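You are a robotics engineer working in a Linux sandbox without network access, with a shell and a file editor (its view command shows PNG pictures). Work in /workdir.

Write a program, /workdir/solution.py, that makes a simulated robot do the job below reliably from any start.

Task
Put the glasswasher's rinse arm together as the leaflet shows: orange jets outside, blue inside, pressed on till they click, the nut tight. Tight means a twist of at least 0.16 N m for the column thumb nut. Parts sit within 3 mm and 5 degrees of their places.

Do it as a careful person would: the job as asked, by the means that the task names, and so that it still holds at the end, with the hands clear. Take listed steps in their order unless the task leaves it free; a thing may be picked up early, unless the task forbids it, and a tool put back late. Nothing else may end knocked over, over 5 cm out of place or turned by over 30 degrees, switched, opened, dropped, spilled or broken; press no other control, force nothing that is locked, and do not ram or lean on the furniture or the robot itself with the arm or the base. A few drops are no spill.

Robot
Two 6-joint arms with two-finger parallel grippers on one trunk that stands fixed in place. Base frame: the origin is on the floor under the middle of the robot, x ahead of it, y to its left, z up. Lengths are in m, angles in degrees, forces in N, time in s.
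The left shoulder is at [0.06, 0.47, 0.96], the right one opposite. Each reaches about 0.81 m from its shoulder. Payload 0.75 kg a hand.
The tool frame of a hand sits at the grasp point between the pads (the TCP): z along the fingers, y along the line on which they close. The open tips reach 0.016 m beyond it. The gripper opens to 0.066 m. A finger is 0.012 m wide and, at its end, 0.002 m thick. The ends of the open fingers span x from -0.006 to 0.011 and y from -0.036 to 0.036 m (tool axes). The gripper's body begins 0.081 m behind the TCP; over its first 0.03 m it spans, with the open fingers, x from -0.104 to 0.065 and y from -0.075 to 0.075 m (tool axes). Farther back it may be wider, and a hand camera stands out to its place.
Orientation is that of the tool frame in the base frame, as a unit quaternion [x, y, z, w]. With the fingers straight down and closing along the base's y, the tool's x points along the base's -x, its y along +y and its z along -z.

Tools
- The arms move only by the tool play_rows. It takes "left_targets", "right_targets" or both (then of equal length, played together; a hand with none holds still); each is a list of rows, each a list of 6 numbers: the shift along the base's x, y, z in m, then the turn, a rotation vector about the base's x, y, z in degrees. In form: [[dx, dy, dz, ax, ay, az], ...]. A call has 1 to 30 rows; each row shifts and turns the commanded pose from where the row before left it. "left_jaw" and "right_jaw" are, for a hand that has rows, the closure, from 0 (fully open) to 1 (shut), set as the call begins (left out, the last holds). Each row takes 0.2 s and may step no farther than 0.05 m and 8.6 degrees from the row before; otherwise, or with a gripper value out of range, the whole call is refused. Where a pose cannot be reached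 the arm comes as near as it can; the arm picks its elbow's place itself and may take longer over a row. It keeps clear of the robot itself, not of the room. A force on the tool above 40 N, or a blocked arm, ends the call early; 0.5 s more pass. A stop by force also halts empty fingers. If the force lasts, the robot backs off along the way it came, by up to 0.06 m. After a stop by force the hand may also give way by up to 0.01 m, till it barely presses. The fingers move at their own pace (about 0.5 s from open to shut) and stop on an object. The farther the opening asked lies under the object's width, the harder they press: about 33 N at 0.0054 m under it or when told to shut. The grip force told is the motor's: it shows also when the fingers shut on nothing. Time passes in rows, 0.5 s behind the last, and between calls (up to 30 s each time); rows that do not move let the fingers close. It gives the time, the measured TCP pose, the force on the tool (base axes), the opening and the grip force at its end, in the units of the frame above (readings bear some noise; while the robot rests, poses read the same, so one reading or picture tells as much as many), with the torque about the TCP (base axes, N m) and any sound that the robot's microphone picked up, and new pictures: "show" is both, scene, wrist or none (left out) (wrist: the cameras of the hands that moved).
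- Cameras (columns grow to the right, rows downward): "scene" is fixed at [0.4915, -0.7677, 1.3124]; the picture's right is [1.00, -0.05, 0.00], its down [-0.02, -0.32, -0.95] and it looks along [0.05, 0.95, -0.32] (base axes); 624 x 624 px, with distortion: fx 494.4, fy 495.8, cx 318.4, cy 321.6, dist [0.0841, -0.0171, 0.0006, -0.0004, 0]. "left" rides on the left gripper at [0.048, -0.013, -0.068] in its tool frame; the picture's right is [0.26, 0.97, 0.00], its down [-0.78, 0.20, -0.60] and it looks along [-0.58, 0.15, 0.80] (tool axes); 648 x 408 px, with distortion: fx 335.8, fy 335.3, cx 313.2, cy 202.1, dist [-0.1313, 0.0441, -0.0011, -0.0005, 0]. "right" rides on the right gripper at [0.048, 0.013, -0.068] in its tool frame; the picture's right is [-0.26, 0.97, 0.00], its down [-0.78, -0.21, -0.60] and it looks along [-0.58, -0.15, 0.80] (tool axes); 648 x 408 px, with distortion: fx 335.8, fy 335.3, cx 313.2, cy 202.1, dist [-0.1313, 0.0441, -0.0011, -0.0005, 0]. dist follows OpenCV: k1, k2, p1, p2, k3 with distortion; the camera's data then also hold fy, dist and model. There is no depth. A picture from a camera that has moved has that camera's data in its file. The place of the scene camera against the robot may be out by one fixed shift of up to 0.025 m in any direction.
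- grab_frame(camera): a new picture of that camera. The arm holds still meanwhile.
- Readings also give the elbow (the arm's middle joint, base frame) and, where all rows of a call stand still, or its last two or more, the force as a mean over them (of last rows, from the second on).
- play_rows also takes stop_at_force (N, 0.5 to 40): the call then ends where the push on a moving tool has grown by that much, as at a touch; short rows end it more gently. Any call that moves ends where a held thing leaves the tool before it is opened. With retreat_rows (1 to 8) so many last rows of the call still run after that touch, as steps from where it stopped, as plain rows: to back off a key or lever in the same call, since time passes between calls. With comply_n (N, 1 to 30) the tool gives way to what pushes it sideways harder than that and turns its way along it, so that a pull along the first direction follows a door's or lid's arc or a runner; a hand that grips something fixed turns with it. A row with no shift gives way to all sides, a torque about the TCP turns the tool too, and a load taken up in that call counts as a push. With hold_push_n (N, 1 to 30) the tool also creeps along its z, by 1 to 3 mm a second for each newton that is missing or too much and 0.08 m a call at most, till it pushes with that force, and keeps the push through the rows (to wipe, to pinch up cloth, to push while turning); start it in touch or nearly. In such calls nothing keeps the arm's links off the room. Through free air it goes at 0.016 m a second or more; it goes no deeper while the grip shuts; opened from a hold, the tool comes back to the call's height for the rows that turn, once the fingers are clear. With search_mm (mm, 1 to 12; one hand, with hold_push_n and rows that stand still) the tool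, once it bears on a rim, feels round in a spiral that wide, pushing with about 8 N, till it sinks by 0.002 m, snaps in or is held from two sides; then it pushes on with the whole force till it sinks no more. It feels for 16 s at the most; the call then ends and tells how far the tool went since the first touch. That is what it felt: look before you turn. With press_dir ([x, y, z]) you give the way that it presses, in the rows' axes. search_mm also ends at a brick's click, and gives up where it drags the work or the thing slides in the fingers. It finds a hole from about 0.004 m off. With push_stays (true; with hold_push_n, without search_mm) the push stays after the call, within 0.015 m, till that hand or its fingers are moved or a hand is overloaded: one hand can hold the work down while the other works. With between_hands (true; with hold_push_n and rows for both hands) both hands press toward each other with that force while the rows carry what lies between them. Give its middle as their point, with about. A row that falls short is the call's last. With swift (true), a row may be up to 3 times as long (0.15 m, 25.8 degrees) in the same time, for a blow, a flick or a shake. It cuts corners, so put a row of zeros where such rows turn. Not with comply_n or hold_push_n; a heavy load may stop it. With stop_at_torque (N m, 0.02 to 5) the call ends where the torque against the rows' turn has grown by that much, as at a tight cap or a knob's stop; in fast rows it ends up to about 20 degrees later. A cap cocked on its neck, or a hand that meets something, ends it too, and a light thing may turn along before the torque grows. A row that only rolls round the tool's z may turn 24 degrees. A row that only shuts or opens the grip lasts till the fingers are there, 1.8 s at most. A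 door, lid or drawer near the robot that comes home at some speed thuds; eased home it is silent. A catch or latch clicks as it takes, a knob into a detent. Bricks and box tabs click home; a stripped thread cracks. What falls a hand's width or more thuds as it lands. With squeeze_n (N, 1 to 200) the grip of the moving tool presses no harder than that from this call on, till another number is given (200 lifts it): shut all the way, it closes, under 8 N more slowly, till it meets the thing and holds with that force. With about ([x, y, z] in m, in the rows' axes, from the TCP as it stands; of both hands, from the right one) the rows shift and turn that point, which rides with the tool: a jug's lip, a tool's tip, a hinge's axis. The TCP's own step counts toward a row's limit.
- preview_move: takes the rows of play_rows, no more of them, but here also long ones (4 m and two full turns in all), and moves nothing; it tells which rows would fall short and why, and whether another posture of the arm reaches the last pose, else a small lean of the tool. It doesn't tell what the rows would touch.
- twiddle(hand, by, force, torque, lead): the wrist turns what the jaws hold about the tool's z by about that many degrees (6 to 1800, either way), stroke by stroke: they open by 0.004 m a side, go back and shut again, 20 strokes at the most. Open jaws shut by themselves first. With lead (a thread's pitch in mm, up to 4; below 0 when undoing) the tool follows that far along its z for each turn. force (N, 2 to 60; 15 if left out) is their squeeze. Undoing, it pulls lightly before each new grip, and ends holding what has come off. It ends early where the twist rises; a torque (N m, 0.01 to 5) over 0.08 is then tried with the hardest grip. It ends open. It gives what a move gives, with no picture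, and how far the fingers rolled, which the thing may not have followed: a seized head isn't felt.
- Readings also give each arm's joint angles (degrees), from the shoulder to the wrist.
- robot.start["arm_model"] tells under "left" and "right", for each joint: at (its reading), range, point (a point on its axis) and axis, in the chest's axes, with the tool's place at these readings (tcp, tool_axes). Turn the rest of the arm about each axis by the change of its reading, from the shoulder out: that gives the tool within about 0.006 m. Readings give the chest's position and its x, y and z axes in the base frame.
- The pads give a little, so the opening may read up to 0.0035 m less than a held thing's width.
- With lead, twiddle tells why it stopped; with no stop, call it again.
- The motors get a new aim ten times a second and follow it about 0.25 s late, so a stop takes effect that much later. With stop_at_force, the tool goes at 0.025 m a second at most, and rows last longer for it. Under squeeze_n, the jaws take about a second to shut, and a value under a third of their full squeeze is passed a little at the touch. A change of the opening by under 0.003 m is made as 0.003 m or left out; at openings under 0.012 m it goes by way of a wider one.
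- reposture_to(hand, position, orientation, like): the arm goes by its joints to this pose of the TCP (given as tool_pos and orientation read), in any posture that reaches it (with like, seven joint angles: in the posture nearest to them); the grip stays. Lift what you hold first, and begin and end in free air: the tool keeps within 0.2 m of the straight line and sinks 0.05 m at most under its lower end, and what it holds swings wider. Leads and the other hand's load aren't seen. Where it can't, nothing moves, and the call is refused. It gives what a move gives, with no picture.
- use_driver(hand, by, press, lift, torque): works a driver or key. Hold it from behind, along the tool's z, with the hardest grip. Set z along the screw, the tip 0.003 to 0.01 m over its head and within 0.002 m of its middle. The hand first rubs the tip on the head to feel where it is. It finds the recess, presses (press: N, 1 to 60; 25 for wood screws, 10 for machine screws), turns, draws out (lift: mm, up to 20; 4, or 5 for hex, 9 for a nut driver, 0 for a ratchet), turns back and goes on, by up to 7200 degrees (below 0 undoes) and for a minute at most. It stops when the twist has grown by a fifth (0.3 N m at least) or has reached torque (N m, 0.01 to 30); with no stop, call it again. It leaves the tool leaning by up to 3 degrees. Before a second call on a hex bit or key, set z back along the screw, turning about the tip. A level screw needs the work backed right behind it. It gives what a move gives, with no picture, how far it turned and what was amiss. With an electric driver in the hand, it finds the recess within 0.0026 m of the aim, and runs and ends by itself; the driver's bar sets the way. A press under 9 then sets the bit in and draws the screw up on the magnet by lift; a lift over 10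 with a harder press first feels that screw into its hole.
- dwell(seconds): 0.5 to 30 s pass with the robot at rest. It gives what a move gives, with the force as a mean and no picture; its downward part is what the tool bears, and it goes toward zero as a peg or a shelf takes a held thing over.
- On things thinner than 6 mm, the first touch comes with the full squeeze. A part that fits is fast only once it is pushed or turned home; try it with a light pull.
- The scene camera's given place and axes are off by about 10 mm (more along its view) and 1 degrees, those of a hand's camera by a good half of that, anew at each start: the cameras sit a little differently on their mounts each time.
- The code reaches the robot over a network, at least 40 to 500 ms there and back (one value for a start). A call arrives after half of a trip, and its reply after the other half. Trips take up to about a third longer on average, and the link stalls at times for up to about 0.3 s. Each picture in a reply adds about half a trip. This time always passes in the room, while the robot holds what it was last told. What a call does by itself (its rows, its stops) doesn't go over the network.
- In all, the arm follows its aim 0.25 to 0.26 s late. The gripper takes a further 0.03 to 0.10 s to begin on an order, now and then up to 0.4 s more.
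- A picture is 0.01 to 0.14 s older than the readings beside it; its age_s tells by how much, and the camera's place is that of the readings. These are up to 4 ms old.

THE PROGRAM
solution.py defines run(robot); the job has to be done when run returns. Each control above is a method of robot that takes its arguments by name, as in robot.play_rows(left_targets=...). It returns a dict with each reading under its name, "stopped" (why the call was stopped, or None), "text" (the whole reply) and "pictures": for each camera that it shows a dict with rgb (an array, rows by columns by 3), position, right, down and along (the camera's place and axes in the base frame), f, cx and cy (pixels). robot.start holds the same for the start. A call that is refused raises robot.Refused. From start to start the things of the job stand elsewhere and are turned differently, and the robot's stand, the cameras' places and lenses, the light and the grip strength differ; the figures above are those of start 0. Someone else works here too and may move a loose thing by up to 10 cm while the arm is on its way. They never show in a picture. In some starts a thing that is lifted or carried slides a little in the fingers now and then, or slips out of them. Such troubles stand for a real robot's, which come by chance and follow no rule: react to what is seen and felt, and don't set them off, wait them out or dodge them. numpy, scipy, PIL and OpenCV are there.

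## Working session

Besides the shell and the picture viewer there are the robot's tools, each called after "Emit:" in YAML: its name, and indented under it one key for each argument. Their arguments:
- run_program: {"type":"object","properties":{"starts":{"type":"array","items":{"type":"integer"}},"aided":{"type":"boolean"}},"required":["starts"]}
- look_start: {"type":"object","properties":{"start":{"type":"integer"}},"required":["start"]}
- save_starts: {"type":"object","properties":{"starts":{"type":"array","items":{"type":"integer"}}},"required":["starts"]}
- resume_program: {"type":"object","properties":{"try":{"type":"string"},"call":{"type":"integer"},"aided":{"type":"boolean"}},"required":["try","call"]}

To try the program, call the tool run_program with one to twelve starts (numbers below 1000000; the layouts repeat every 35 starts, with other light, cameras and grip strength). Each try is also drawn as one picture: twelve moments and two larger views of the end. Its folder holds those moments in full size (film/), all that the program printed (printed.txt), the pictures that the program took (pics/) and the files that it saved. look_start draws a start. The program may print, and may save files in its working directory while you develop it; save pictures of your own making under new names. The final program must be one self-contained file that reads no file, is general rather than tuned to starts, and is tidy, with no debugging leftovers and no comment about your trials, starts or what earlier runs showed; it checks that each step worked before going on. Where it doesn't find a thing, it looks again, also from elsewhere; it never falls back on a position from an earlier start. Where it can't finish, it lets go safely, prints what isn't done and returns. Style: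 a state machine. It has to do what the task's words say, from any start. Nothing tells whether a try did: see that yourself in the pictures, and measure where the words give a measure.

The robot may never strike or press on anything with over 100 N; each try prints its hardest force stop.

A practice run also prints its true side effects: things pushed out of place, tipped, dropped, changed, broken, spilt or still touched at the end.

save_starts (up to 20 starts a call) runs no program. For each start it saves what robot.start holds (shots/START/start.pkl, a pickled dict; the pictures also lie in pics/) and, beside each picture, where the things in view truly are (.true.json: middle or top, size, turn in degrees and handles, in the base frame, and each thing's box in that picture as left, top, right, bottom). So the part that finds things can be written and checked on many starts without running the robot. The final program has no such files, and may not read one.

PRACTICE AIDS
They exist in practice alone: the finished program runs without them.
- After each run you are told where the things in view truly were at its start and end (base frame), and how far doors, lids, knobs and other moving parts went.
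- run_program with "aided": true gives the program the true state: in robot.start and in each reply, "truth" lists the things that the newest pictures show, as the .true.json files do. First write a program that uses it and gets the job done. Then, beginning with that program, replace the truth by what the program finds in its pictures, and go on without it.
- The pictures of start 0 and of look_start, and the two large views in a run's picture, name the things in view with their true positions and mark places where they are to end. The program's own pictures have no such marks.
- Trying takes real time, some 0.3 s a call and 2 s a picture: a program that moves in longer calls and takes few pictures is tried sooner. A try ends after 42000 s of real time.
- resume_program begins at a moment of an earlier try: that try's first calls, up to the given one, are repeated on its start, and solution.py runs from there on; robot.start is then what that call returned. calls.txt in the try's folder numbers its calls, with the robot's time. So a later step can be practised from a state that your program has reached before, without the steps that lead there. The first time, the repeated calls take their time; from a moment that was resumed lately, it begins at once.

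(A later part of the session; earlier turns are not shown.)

Emit:
run_program:
  starts: [3,5,8,35]
  aided: true

```text
start 3: the program ran to its end; ended at 1126 s after 795 calls; force stops 0; side effects: none; picture: runs/020_start3/film.png
truly, at the start (base frame, m): rinse column middle [0.43, 0.14, 0.96], turned -90.0 degrees; bearing ring middle [0.427, 0.394, 0.918], turned 165.0 degrees; rinse arm middle [0.556, 0.161, 0.925], turned -84.0 degrees; thrust collar middle [0.344, -0.026, 0.917], turned 143.0 degrees; rinse jet middle [0.379, -0.131, 0.92], turned -96.0 degrees; rinse jet middle [0.501, -0.174, 0.908], turned -166.0 degrees; column thumb nut middle [0.449, -0.207, 0.907], turned 30.0 degrees; rinse parts board middle [0.47, 0.14, 0.909], turned -90.0 degrees
truly, at the end (base frame, m): rinse column middle [0.43, 0.14, 0.96], turned -90.0 degrees; rinse arm middle [0.431, 0.14, 0.973], turned -168.0 degrees; thrust collar middle [0.344, -0.026, 0.917], turned 143.0 degrees; rinse jet middle [0.494, 0.154, 0.988], turned 140.0 degrees; rinse jet middle [0.367, 0.126, 0.988], turned -105.0 degrees; column thumb nut middle [0.449, -0.207, 0.907], turned 30.0 degrees; teal t-shirt middle [0.398, 0.584, 0.932], its own corners (two of the hem, then the upper outer ends) [[0.319, 0.579, 0.901], [0.391, 0.589, 0.901], [0.448, 0.486, 0.901], [0.343, 0.661, 0.901]], the middle of its top edge [0.482, 0.562, 0.905], 20% lying open; bench brush middle [0.55, 0.52, 0.907], turned -82.0 degrees; cupping bowl middle [0.58, 0.71, 0.931], turned -90.0 degrees
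truly, parts that move: grinder crank turns from 0 (shut) to 360 (open) degrees: -0 at the start, -0 to -0 on the way, -0 at the end; print key slides from 0 (shut) to 3 (open) mm: -0 at the start, -0 to -0 on the way, -0 at the end
Setback: the rinse arm is not where it was.
Setback: the rinse arm caught on the stud.
Setback: the rinse arm caught on the stud.
Setback: the orange jet would not go over its spigot.
Setback: the orange jet would not go over its spigot.
Setback: the seat of the orange jet is not where it was.
Setback: the seat of the orange jet is not where it was.
Setback: the orange jet would not go over its spigot.
Setback: the orange jet would not go over its spigot.
Setback: the orange jet would not go over its spigot.
Setback: the orange jet would not go over its spigot.
Setback: the orange jet keeps lying awkwardly.
Not done: orange jet, orange jet, red collar, thumb nut.

start 5: the program ran to its end; ended at 963 s after 541 calls; force stops 0; side effects: none; picture: runs/020_start5/film.png
truly, at the start (base frame, m): rinse column middle [0.43, 0.09, 0.96], turned -90.0 degrees; bearing ring middle [0.485, 0.313, 0.918], turned 42.0 degrees; rinse arm middle [0.548, 0.09, 0.925], turned -90.0 degrees; thrust collar middle [0.557, -0.128, 0.917], turned -21.0 degrees; rinse jet middle [0.384, -0.179, 0.92], turned 166.0 degrees; rinse jet middle [0.445, 0.248, 0.92], turned -176.0 degrees; rinse jet middle [0.498, -0.252, 0.908], turned -113.0 degrees; rinse jet middle [0.378, 0.298, 0.92], turned -167.0 degrees; column thumb nut middle [0.5, -0.128, 0.919], turned -21.0 degrees; rinse parts board middle [0.47, 0.09, 0.909], turned -90.0 degrees
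truly, at the end (base frame, m): rinse column middle [0.43, 0.09, 0.96], turned -91.0 degrees; bearing ring middle [0.43, 0.091, 0.954], turned -137.0 degrees; rinse arm middle [0.43, 0.09, 0.973], turned -70.0 degrees; thrust collar middle [0.43, 0.09, 0.991], turned 22.0 degrees; rinse jet middle [0.473, -0.027, 0.988], turned -130.0 degrees; rinse jet middle [0.453, 0.029, 0.988], turned -177.0 degrees; rinse jet middle [0.408, 0.151, 0.988], turned -135.0 degrees; rinse jet middle [0.387, 0.208, 0.988], turned 35.0 degrees; column thumb nut middle [0.43, 0.09, 1.004], turned 174.0 degrees; teal t-shirt middle [0.398, 0.534, 0.932], its own corners (two of the hem, then the upper outer ends) [[0.319, 0.529, 0.901], [0.391, 0.539, 0.901], [0.448, 0.436, 0.901], [0.343, 0.611, 0.901]], the middle of its top edge [0.482, 0.512, 0.905], 20% lying open; bench brush middle [0.55, 0.47, 0.907], turned -82.0 degrees; cupping bowl middle [0.58, 0.66, 0.931], turned -90.0 degrees; folded teal t-shirt middle [0.386, 0.816, 0.952], turned -90.0 degrees; folded teal t-shirt middle [0.392, 0.81, 0.931], turned -89.0 degrees; folded teal t-shirt middle [0.395, 0.814, 0.91], turned -91.0 degrees
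truly, parts that move: grinder crank turns from 0 (shut) to 360 (open) degrees: -0 at the start, -0 to -0 on the way, -0 at the end; print key slides from 0 (shut) to 3 (open) mm: -0 at the start, -0 to -0 on the way, -0 at the end; label printer cover turns from 0 (shut) to 95 (open) degrees: -0 at the start, -0 to -0 on the way, -0 at the end
Setback: the fingers missed the column.
Setback: the fingers missed the column.
Setback: the fingers missed the column.
Setback: the rinse arm caught on the stud.
Setback: the rinse arm caught on the stud.
Setback: the rinse arm caught on the stud.
Setback: the orange jet would not go over its spigot.
Setback: the orange jet would not go over its spigot.
The rinse arm is put together.

start 8: the program ran to its end; ended at 201 s after 100 calls; force stops 0; side effects: none; picture: runs/020_start8/film.png
truly, at the start (base frame, m): rinse column middle [0.363, 0.046, 0.96], turned -35.0 degrees; bearing ring middle [0.35, -0.086, 0.918], turned 49.0 degrees; rinse arm middle [0.608, -0.118, 0.924], turned -130.0 degrees; thrust collar middle [0.585, 0.041, 0.917], turned 88.0 degrees; rinse jet middle [0.456, -0.11, 0.92], turned -122.0 degrees; rinse jet middle [0.445, 0.225, 0.92], turned 158.0 degrees; rinse jet middle [0.359, -0.27, 0.908], turned 71.0 degrees; rinse jet middle [0.445, 0.282, 0.92], turned 128.0 degrees; column thumb nut middle [0.405, -0.222, 0.919], turned 93.0 degrees; teal t-shirt middle [0.398, 0.484, 0.932], its own corners (two of the hem, then the upper outer ends) [[0.319, 0.479, 0.901], [0.391, 0.489, 0.901], [0.448, 0.386, 0.901], [0.343, 0.561, 0.901]], the middle of its top edge [0.482, 0.462, 0.905], 20% lying open; bench brush middle [0.55, 0.42, 0.907], turned -82.0 degrees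; folded teal t-shirt middle [0.386, 0.766, 0.952], turned -90.0 degrees; rinse parts board middle [0.47, 0.04, 0.909], turned -90.0 degrees; folded teal t-shirt middle [0.392, 0.76, 0.931], turned -89.0 degrees; cupping bowl middle [0.58, 0.61, 0.931], turned -90.0 degrees; folded teal t-shirt middle [0.395, 0.764, 0.91], turned -91.0 degrees
truly, at the end (base frame, m): rinse column middle [0.363, 0.046, 0.96], turned -35.0 degrees; bearing ring middle [0.35, -0.086, 0.918], turned 49.0 degrees; rinse arm middle [0.608, -0.118, 0.924], turned -130.0 degrees; thrust collar middle [0.585, 0.041, 0.917], turned 88.0 degrees; rinse jet middle [0.456, -0.11, 0.92], turned -122.0 degrees; rinse jet middle [0.445, 0.225, 0.92], turned 158.0 degrees; rinse jet middle [0.359, -0.27, 0.908], turned 71.0 degrees; rinse jet middle [0.445, 0.282, 0.92], turned 128.0 degrees; column thumb nut middle [0.405, -0.222, 0.919], turned 93.0 degrees; teal t-shirt middle [0.398, 0.484, 0.932], its own corners (two of the hem, then the upper outer ends) [[0.319, 0.479, 0.901], [0.391, 0.489, 0.901], [0.448, 0.386, 0.901], [0.343, 0.561, 0.901]], the middle of its top edge [0.482, 0.462, 0.905], 20% lying open; bench brush middle [0.55, 0.42, 0.907], turned -82.0 degrees; folded teal t-shirt middle [0.386, 0.766, 0.952], turned -90.0 degrees; folded teal t-shirt middle [0.392, 0.76, 0.931], turned -89.0 degrees; cupping bowl middle [0.58, 0.61, 0.931], turned -90.0 degrees; folded teal t-shirt middle [0.395, 0.764, 0.91], turned -91.0 degrees; cupping bowl middle [0.58, 0.715, 0.931], turned -90.0 degrees
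truly, parts that move: grinder crank turns from 0 (shut) to 360 (open) degrees: -0 at the start, -0 to -0 on the way, -0 at the end; print key slides from 0 (shut) to 3 (open) mm: -0 at the start, -0 to -0 on the way, -0 at the end
Setback: the fingers missed the column.
Setback: the fingers missed the column.
Setback: the fingers missed the column.
Setback: the fingers missed the column.
Setback: the fingers missed the column.
Setback: the fingers missed the column.
Setback: the fingers missed the column.
Setback: the fingers missed the column.
Not done: column, white ring, rinse arm, blue jet, blue jet, orange jet, orange jet, red collar, thumb nut.

start 35: the program ran to its end; ended at 1215 s after 379 calls; force stops 0; side effects: none; picture: runs/020_start35/film.png
truly, at the start (base frame, m): rinse column middle [0.453, 0.128, 0.96], turned -112.0 degrees; bearing ring middle [0.511, 0.366, 0.918], turned 12.0 degrees; rinse arm middle [0.611, 0.361, 0.927], turned -87.0 degrees; thrust collar middle [0.386, -0.012, 0.913], turned -166.0 degrees; rinse jet middle [0.516, -0.19, 0.908], turned 16.0 degrees; rinse jet middle [0.461, 0.279, 0.92], turned 124.0 degrees; rinse jet middle [0.455, -0.12, 0.92], turned -22.0 degrees; rinse jet middle [0.404, 0.337, 0.92], turned 66.0 degrees; column thumb nut middle [0.471, -0.076, 0.919], turned 46.0 degrees; teal t-shirt middle [0.448, 0.584, 0.932], its own corners (two of the hem, then the upper outer ends) [[0.369, 0.579, 0.901], [0.441, 0.589, 0.901], [0.498, 0.486, 0.901], [0.393, 0.661, 0.901]], the middle of its top edge [0.532, 0.562, 0.905], 20% lying open; folded teal t-shirt middle [0.436, 0.866, 0.952], turned -90.0 degrees; folded teal t-shirt middle [0.442, 0.86, 0.931], turned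 -89.0 degrees; folded teal t-shirt middle [0.445, 0.864, 0.91], turned -91.0 degrees; rinse parts board middle [0.52, 0.14, 0.909], turned -90.0 degrees; cupping bowl middle [0.63, 0.71, 0.931], turned -90.0 degrees
truly, at the end (base frame, m): rinse column middle [0.453, 0.128, 0.96], turned -112.0 degrees; bearing ring middle [0.453, 0.127, 0.954], turned -111.0 degrees; rinse arm middle [0.453, 0.128, 0.973], turned -18.0 degrees; thrust collar middle [0.386, -0.012, 0.913], turned -166.0 degrees; rinse jet middle [0.571, 0.089, 0.988], turned 88.0 degrees; rinse jet middle [0.391, 0.149, 0.988], turned -139.0 degrees; rinse jet middle [0.514, 0.108, 0.988], turned 120.0 degrees; rinse jet middle [0.334, 0.168, 0.988], turned 174.0 degrees; column thumb nut middle [0.471, -0.076, 0.919], turned 46.0 degrees; teal t-shirt middle [0.448, 0.584, 0.932], its own corners (two of the hem, then the upper outer ends) [[0.369, 0.579, 0.901], [0.441, 0.589, 0.901], [0.498, 0.486, 0.901], [0.393, 0.661, 0.901]], the middle of its top edge [0.532, 0.562, 0.905], 20% lying open; bench brush middle [0.6, 0.52, 0.907], turned -82.0 degrees
truly, parts that move: print key slides from 0 (shut) to 3 (open) mm: -0 at the start, -0 to -0 on the way, -0 at the end; grinder crank turns from 0 (shut) to 360 (open) degrees: -0 at the start, -0 to -0 on the way, -0 at the end
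Setback: the orange jet is not on its seat.
Setback: the orange jet is nowhere to be seen.
Setback: the orange jet is nowhere to be seen.
Setback: the orange jet is nowhere to be seen.
Setback: the orange jet is nowhere to be seen.
Setback: the orange jet is nowhere to be seen.
Setback: the orange jet is nowhere to be seen.
Setback: the orange jet is nowhere to be seen.
Not done: orange jet, red collar, thumb nut.
```

```bash
cd /workdir; cut -c1-220 runs/020_start5/log.txt | head -170
```

```text
== survey  t=0 cpu=0
  1 1s l take_command r0 [277.7 80.5 1128.1] F[4 -7 6] w65.9   
  2 2s r take_command r0 [302.9 -181.6 1129.7] F[1 1 1] w65.9   
  3 5s l survey    r13 [380.3 420.3 1069.7] F[13 -1 5] w65.9   
  3 5s r survey    r13 [299.4 41.7 1066.0] F[-10 -17 -8] w65.9   
  4 8s l survey    r8 [459.4 340.5 1068.5] F[-11 3 -4] w65.9   
  4 8s r survey    r8 [422.5 -38.9 1062.4] F[14 18 6] w65.9   
  5 11s l survey    r8 [459.3 219.1 1069.4] F[-8 5 -4] w65.9   
  5 11s r survey    r8 [420.5 -200.4 1095.5] F[14 10 7] w65.9   
  6 15s l survey    r16 [519.7 279.3 1098.1] F[-17 8 -11] w65.9   
  6 15s r survey    r16 [458.0 -159.7 1070.6] F[-15 -15 -10] w65.9   
  7 18s l survey    r7 [381.3 319.3 1098.2] F[14 -5 6] w65.9   
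  7 18s r survey    r7 [340.7 -139.2 1068.3] F[12 15 6] w65.9   
  8 22s l survey    r15 [460.3 279.2 1100.1] F[-9 6 -5] w65.9   
  8 22s r survey    r15 [358.6 -260.0 1072.1] F[9 9 5] w65.9   
  9 25s l survey    r9 [379.4 78.1 1069.8] F[-11 14 -7] w65.9   
  9 25s r survey    r9 [519.2 -322.1 1070.0] F[-20 -9 -9] w65.9   
  10 28s l survey    r11 [380.0 143.2 1069.8] F[-15 13 -10] w65.9   
  10 28s r survey    r11 [361.9 -299.1 1072.3] F[12 4 4] w65.9   
calib (1.1383089923479812, 832) [0.6 -0.5 0.3 -1.5 1.6 0.5 0.0 0.5 -2.6 4.9 3.5 8.1 -0.0 0.1 -0.4] [-0.3 -0.1 -0.0 1.3 1.3 1.9 -0.0 -0.5 -1.5 -1.3 -2.2 2.6 0.4 0.1 -0.4]
     find rinse arm True [541.8 91.0 911.4] t0.0 h90 s0.79 c0.95   TRUE [548 90 925] y-90 t0
     find column True [423.9 90.3 911.8] t0.0 h145 s0.80 c0.93   TRUE [430 90 960] y-90 t0
     find white ring True [478.4 313.3 917.6] t0.0 h0 s0.93 c1.00   TRUE [485 313 918] y42 t0
     find red collar True [551.4 -126.3 916.9] t0.0 h0 s0.92 c0.82   TRUE [557 -128 917] y-21 t0
     find blue jet True [438.1 248.6 920.5] t90.0 h132 s0.72 c0.94   TRUE [445 248 920] y-176 t90
     find blue jet True [493.2 -249.9 907.6] t90.0 h-113 s0.85 c0.64   TRUE [498 -252 908] y-113 t90
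     find orange jet True [379.2 -176.8 919.7] t90.0 h108 s0.87 c0.48   TRUE [384 -179 920] y166 t90
     find orange jet True [371.9 297.7 920.0] t90.0 h159 s0.85 c0.45   TRUE [378 298 920] y-167 t90
     find thumb nut True [494.5 -126.4 918.9] t0.0 h0 s0.80 c0.80   TRUE [500 -128 919] y-21 t0
== choose  t=28 cpu=41
== stand_column column t=28 cpu=41
  11 60s r park      r6 [298.0 -470.1 1162.3] F[8 0 6] w65.9   
  12 63s l travel    r8 [362.0 60.7 1031.3] F[8 -15 4] w65.9   
     find column True [426.5 91.8 910.0] t0.0 h-3 s0.63 c0.94   TRUE [430 90 960] y-90 t0
  13 65s l travel    r5 [430.2 95.0 1002.5] F[-16 17 -8] w56.1   
     near [424.1 90.3 911.1] t0.0 d [-2.4 -1.4 1.1 -0.0 0.0 -0.0] s0.80 n170   TRUE [430 90 960] y-90 t0
  14 67s l glide     r4 [427.6 90.1 952.0] F[18 -20 3] w56.1   
  15 68s l settle    r2 [426.5 90.9 955.2] F[18 -19 3] w56.1   
     settled [-0.6 -1.0 -0.7]
  16 70s l glide     r2 [427.6 92.1 948.3] F[10 -12 3] w56.1   
     settled [0.5 0.2 1.4]
  17 71s l set_jaws  r3 [427.7 92.1 948.2] F[11 -12 5] w47.9   
!! SETBACK the fingers missed the column
== recover column t=71 cpu=42
  18 73s l recover   r2 [427.5 92.3 947.8] F[10 -10 3] w59.8   
  19 74s l recover   r4 [427.1 92.7 1018.2] F[-17 17 -7] w59.8   
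  20 75s l take_command r0 [427.3 92.4 1018.3] F[3 -3 3] w59.8   
== choose column t=75 cpu=42
== stand_column column t=75 cpu=42
  21 78s l travel    r10 [359.1 111.5 1030.0] F[9 -12 5] w65.9   
     find column True [426.8 89.4 910.1] t0.0 h-13 s0.66 c0.88   TRUE [430 90 960] y-90 t0
  22 80s l travel    r4 [425.5 92.0 998.1] F[-13 15 -8] w55.9   
     near [424.2 90.3 911.7] t0.0 d [-2.6 0.9 1.6 0.0 0.0 -0.0] s0.80 n160   TRUE [430 90 960] y-90 t0
  23 82s l glide     r4 [425.2 88.2 957.7] F[2 -3 4] w55.9   
     settled [-1.1 -1.0 0.8]
  24 84s l glide     r2 [425.7 89.1 947.9] F[2 -3 5] w55.9   
     settled [-0.6 -0.2 -0.0]
  25 85s l set_jaws  r3 [426.0 89.4 947.6] F[-3 1 5] w48.3   
!! SETBACK the fingers missed the column
== recover column t=85 cpu=43
  26 86s l recover   r2 [426.1 89.7 947.4] F[0 -2 4] w60.3   
  27 88s l recover   r4 [424.5 89.4 1017.2] F[-13 14 -8] w60.3   
  28 89s l take_command r0 [424.7 89.1 1019.7] F[-14 14 -8] w60.3   
== choose column t=89 cpu=43
== stand_column column t=89 cpu=43
  29 91s l travel    r4 [360.6 108.5 1032.0] F[11 -14 4] w65.9   
     find column True [427.0 89.7 909.8] t0.0 h-13 s0.71 c0.92   TRUE [430 90 960] y-90 t0
  30 93s l travel    r4 [426.0 91.0 998.4] F[-14 15 -6] w56.1   
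     near [423.2 90.7 911.5] t0.0 d [-3.8 1.0 1.6 0.0 -0.0 0.0] s0.70 n161   TRUE [430 90 960] y-90 t0
  31 95s l glide     r4 [424.0 89.7 955.1] F[5 -6 5] w56.1   
     settled [-1.3 0.1 -1.5]
  32 96s l glide     r2 [424.6 89.1 950.1] F[3 -4 4] w56.1   
  33 97s l settle    r2 [425.3 88.8 949.4] F[2 -2 5] w56.1   
  34 99s l settle    r2 [424.8 89.8 946.1] F[-1 0 3] w56.1   
     settled [-0.4 0.2 -1.5]
  35 100s l set_jaws  r3 [424.9 89.9 946.0] F[-3 3 4] w48.9   
!! SETBACK the fingers missed the column
== recover column t=100 cpu=44
  36 102s l recover   r2 [424.8 89.9 946.0] F[2 -3 2] w60.9   
  37 104s l recover   r4 [424.6 90.9 1017.9] F[-9 10 -7] w60.9   
  38 105s l take_command r0 [425.2 90.7 1019.7] F[-10 11 -7] w60.9   
== choose column t=105 cpu=44
== stand_column column t=105 cpu=44
  39 108s l travel    r12 [371.1 44.1 1035.6] F[-9 16 -7] w65.9   
     find column True [426.4 92.6 909.7] t0.0 h33 s0.71 c0.95   TRUE [430 90 960] y-90 t0
== choose column t=108 cpu=44
== look_closely white ring t=108 cpu=44
  40 112s l travel    r13 [495.1 313.7 1002.0] F[21 -6 3] w65.9   
     find white ring True [478.7 313.2 918.0] t0.0 h0 s0.92 c1.00   TRUE [485 313 918] y42 t0
== pick white ring t=112 cpu=44
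     PICK left cost 0.4 hold p-7 at [479 313 918] yaw 15 pitch -8 open 50 q[-19 26 79 -3 80 -33] seat None
  41 114s l travel    r5 [488.0 315.5 982.0] F[19 -6 3] w50.0   
     near [478.6 313.2 917.7] t0.0 d [-0.0 -0.0 -0.3 -0.0 0.0 0.0] s0.91 n93   TRUE [485 313 918] y42 t0
  42 116s l glide     r4 [482.6 314.4 942.2] F[4 -2 3] w50.0   
  43 117s l settle    r2 [482.6 314.3 939.2] F[-0 -0 2] w50.0   
     settled [-0.9 -0.2 0.1]
  44 118s l glide     r2 [483.9 313.2 935.9] F[3 -1 5] w50.0   
  45 120s l settle    r2 [483.8 313.6 929.8] F[4 -2 5] w50.0   
  46 121s l settle    r2 [483.1 314.3 928.8] F[1 -1 3] w50.0   
     settled [-0.4 -0.2 -1.4]
  47 123s l set_jaws  r3 [482.5 314.8 928.6] F[-8 3 0] w32.8   
  48 124s l glide     r1 [482.7 314.6 941.0] F[-0 -0 -6] w32.8   
  49 126s l glide     r6 [485.9 313.8 983.4] F[0 -1 -7] w32.8   
     held [3.0 0.0 11.5] p-8.0 ay-0.1 taken [3.1 0.0 11.6] p-7.5 s0.89 n77 [481.6 312.7 972.4] t0.5   TRUE [488 313 973] y42 t0
== carry white ring t=126 cpu=45
     PLACE left cost 2.0 hold p-8 at [426 93 951] yaw -165 pitch -8 open 50 q[-50 33 60 9 82 115] seat col
== thread_on white ring t=126 cpu=45
  50 132s l travel    r28 [399.2 84.5 1048.6] F[-0 -0 3] w32.8   
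     held [3.0 0.1 11.8] p-8.3 ay-0.0 taken [3.1 0.0 11.6] p-7.5 s0.68 n77 [403.7 85.6 1037.4] t0.5   TRUE [410 85 1039] y-138 t1
     column True [424.3 90.2 909.7] t0.2 [424.0 90.1 909.7] s0.83 n144   TRUE [430 90 960] y-90 t0
  51 134s l glide     r3 [418.4 87.9 1034.3] F[-8 6 -1] w32.8   
  52 135s l settle    r2 [419.6 88.3 1029.3] F[-11 13 -5] w32.8   
     settled [0.1 -0.6 -1.3]
  53 137s l glide     r3 [418.4 88.3 1010.6] F[15 -19 5] w32.8   
  54 138s l glide     r1 [419.1 88.9 1003.0] F[15 -19 5] w32.8   
  55 139s l glide     r1 [419.5 89.3 994.3] F[16 -19 5] w32.8   
  56 140s l glide     r1 [419.0 89.1 988.7] F[15 -18 4] w32.8   
  57 141s l glide     r1 [419.3 89.4 980.4] F[10 -11 -1] w32.8   
  58 142s l glide     r1 [419.6 88.5 977.1] F[10 -12 4] w32.8   
  59 143s l glide     r2 [419.3 88.6 967.3] F[10 -14 4] w32.8   
  60 144s l glide     r2 [419.2 88.9 964.0] F[12 -14 7] w32.8   
     lowered [-0.3 -0.1 1.8] of [54.4 46.4 38.4 30.4 22.4 14.4 6.4 -1.0]
  61 145s l relax     r2 [419.2 88.8 963.9] F[11 -14 8] w32.8   
  62 147s l set_jaws  r3 [418.3 90.0 963.9] F[6 -6 2] w49.8   
  63 149s l release   r5 [416.0 89.7 1008.2] F[-12 15 -7] w49.8   
== verify white ring t=149 cpu=45
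     inplace white ring True d [-0.3 0.0 0.9] s0.76 n69 c0.97   TRUE [430 90 954] y-138 t0
== choose white ring t=149 cpu=45
== look_closely rinse arm t=149 cpu=45
  64 156s l travel    r30 [501.0 112.5 1035.6] F[-9 7 -3] w65.7   
  65 160s l travel    r13 [539.6 126.3 1005.0] F[-10 6 -2] w65.7   
     find rinse arm True [542.1 90.4 911.4] t0.0 h90 s0.77 c0.96   TRUE [548 90 925] y-90 t0
== pick rinse arm t=160 cpu=46
     PICK left cost 1.0 hold p-23 at [542 90 911] yaw 110 pitch -23 open 58 q[-34 43 51 -13 66 -141] seat None
  66 167s l travel    r4 [535.3 104.6 984.5] F[-19 13 -6] w57.8   
     near [542.1 90.6 911.0] t0.0 d [0.0 0.2 -0.3 -0.0 -0.0 0.0] s0.71 n199   TRUE [548 90 925] y-90 t0
  67 169s l glide     r4 [539.8 96.3 943.5] F[3 -3 5] w57.8   
     settled [-0.1 -0.2 1.3]
  68 170s l glide     r3 [539.9 96.4 933.2] F[3 -2 6] w57.8   
     settled [-0.0 -0.0 -0.0]
  69 172s l set_jaws  r3 [539.9 96.5 932.6] F[-4 3 4] w40.5   
  70 173s l glide     r1 [539.0 97.4 938.0] F[-6 3 -7] w40.5   
  71 175s l glide     r6 [536.7 105.6 974.3] F[1 -1 -9] w40.5   
     held [-3.2 -0.2 23.0] p-23.9 ay0.1 taken [-2.8 -0.0 22.9] p-22.7 s0.79 n109 [538.5 100.4 951.7] t2.4   TRUE [545 99 967] y-90 t1
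== carry rinse arm t=175 cpu=51
     PLACE left cost 1.1 hold p-24 at [424 90 957] yaw 65 pitch -24 open 58 q[-37 31 64 -22 80 -99] seat col
== thread_on rinse arm t=175 cpu=51
  72 178s l travel    r12 [396.9 136.4 1046.9] F[-2 2 1] w40.5   
     held [-3.2 -0.0 22.9] p-23.8 ay0.1 taken [-2.8 -0.0 22.9] p-22.7 s0.70 n109 [394.1 130.6 1024.6] t0.3   TRUE [400 130 1041] y-136 t2
     column True [424.4 89.9 909.9] t0.1 [424.2 90.0 909.9] s0.76 n117   TRUE [430 90 960] y-90 t0
  73 181s l glide     r5 [427.1 95.2 1035.4] F[-15 12 -9] w40.5   
     settled [0.2 -0.6 -0.8]
  74 182s l glide     r3 [428.3 94.8 1020.4] F[15 -12 4] w40.5   
  75 183s l glide     r2 [428.5 94.3 1016.4] F[16 -11 8] w40.5   
  76 185s l glide     r3 [428.3 94.6 1016.1] F[6 -4 8] w40.5   
     lowered [1.8 -1.5 36.7] of [42.7 34.7 26.7 18.7 10.7 -1.0]
  77 186s l glide     r2 [428.5 95.5 1036.6] F[-16 12 -9] w40.5   
!! SETBACK the rinse arm caught on the stud
== recover rinse arm t=186 cpu=52
  78 187s l recover   r2 [428.8 95.3 1070.5] F[-18 14 -11] w40.5   
  79 188s l take_command r0 [429.0 94.9 1071.1] F[-19 14 -12] w40.5   
== carry rinse arm t=188 cpu=52
     PLACE left cost 0.8 hold p-24 at [424 90 957] yaw 50 pitch -24 open 58 q[-37 37 54 -22 89 -87] seat col
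== thread_on rinse arm t=188 cpu=52
  80 190s l travel    r4 [413.4 138.4 1043.6] F[19 -15 6] w40.5   
     held [-3.1 -0.0 22.7] p-23.7 ay0.1 taken [-2.8 -0.0 22.9] p-22.7 s0.74 n109 [409.2 133.6 1021.5] t0.5   TRUE [415 133 1037] y-150 t2
     column True [424.3 89.7 910.2] t0.1 [424.1 89.7 910.2] s0.75 n118   TRUE [430 90 960] y-90 t0
  81 192s l glide     r4 [427.8 95.0 1037.9] F[-19 15 -9] w40.5   
     settled [-0.4 0.4 1.6]
  82 194s l glide     r4 [430.0 93.8 1017.9] F[24 -18 6] w40.5   
```

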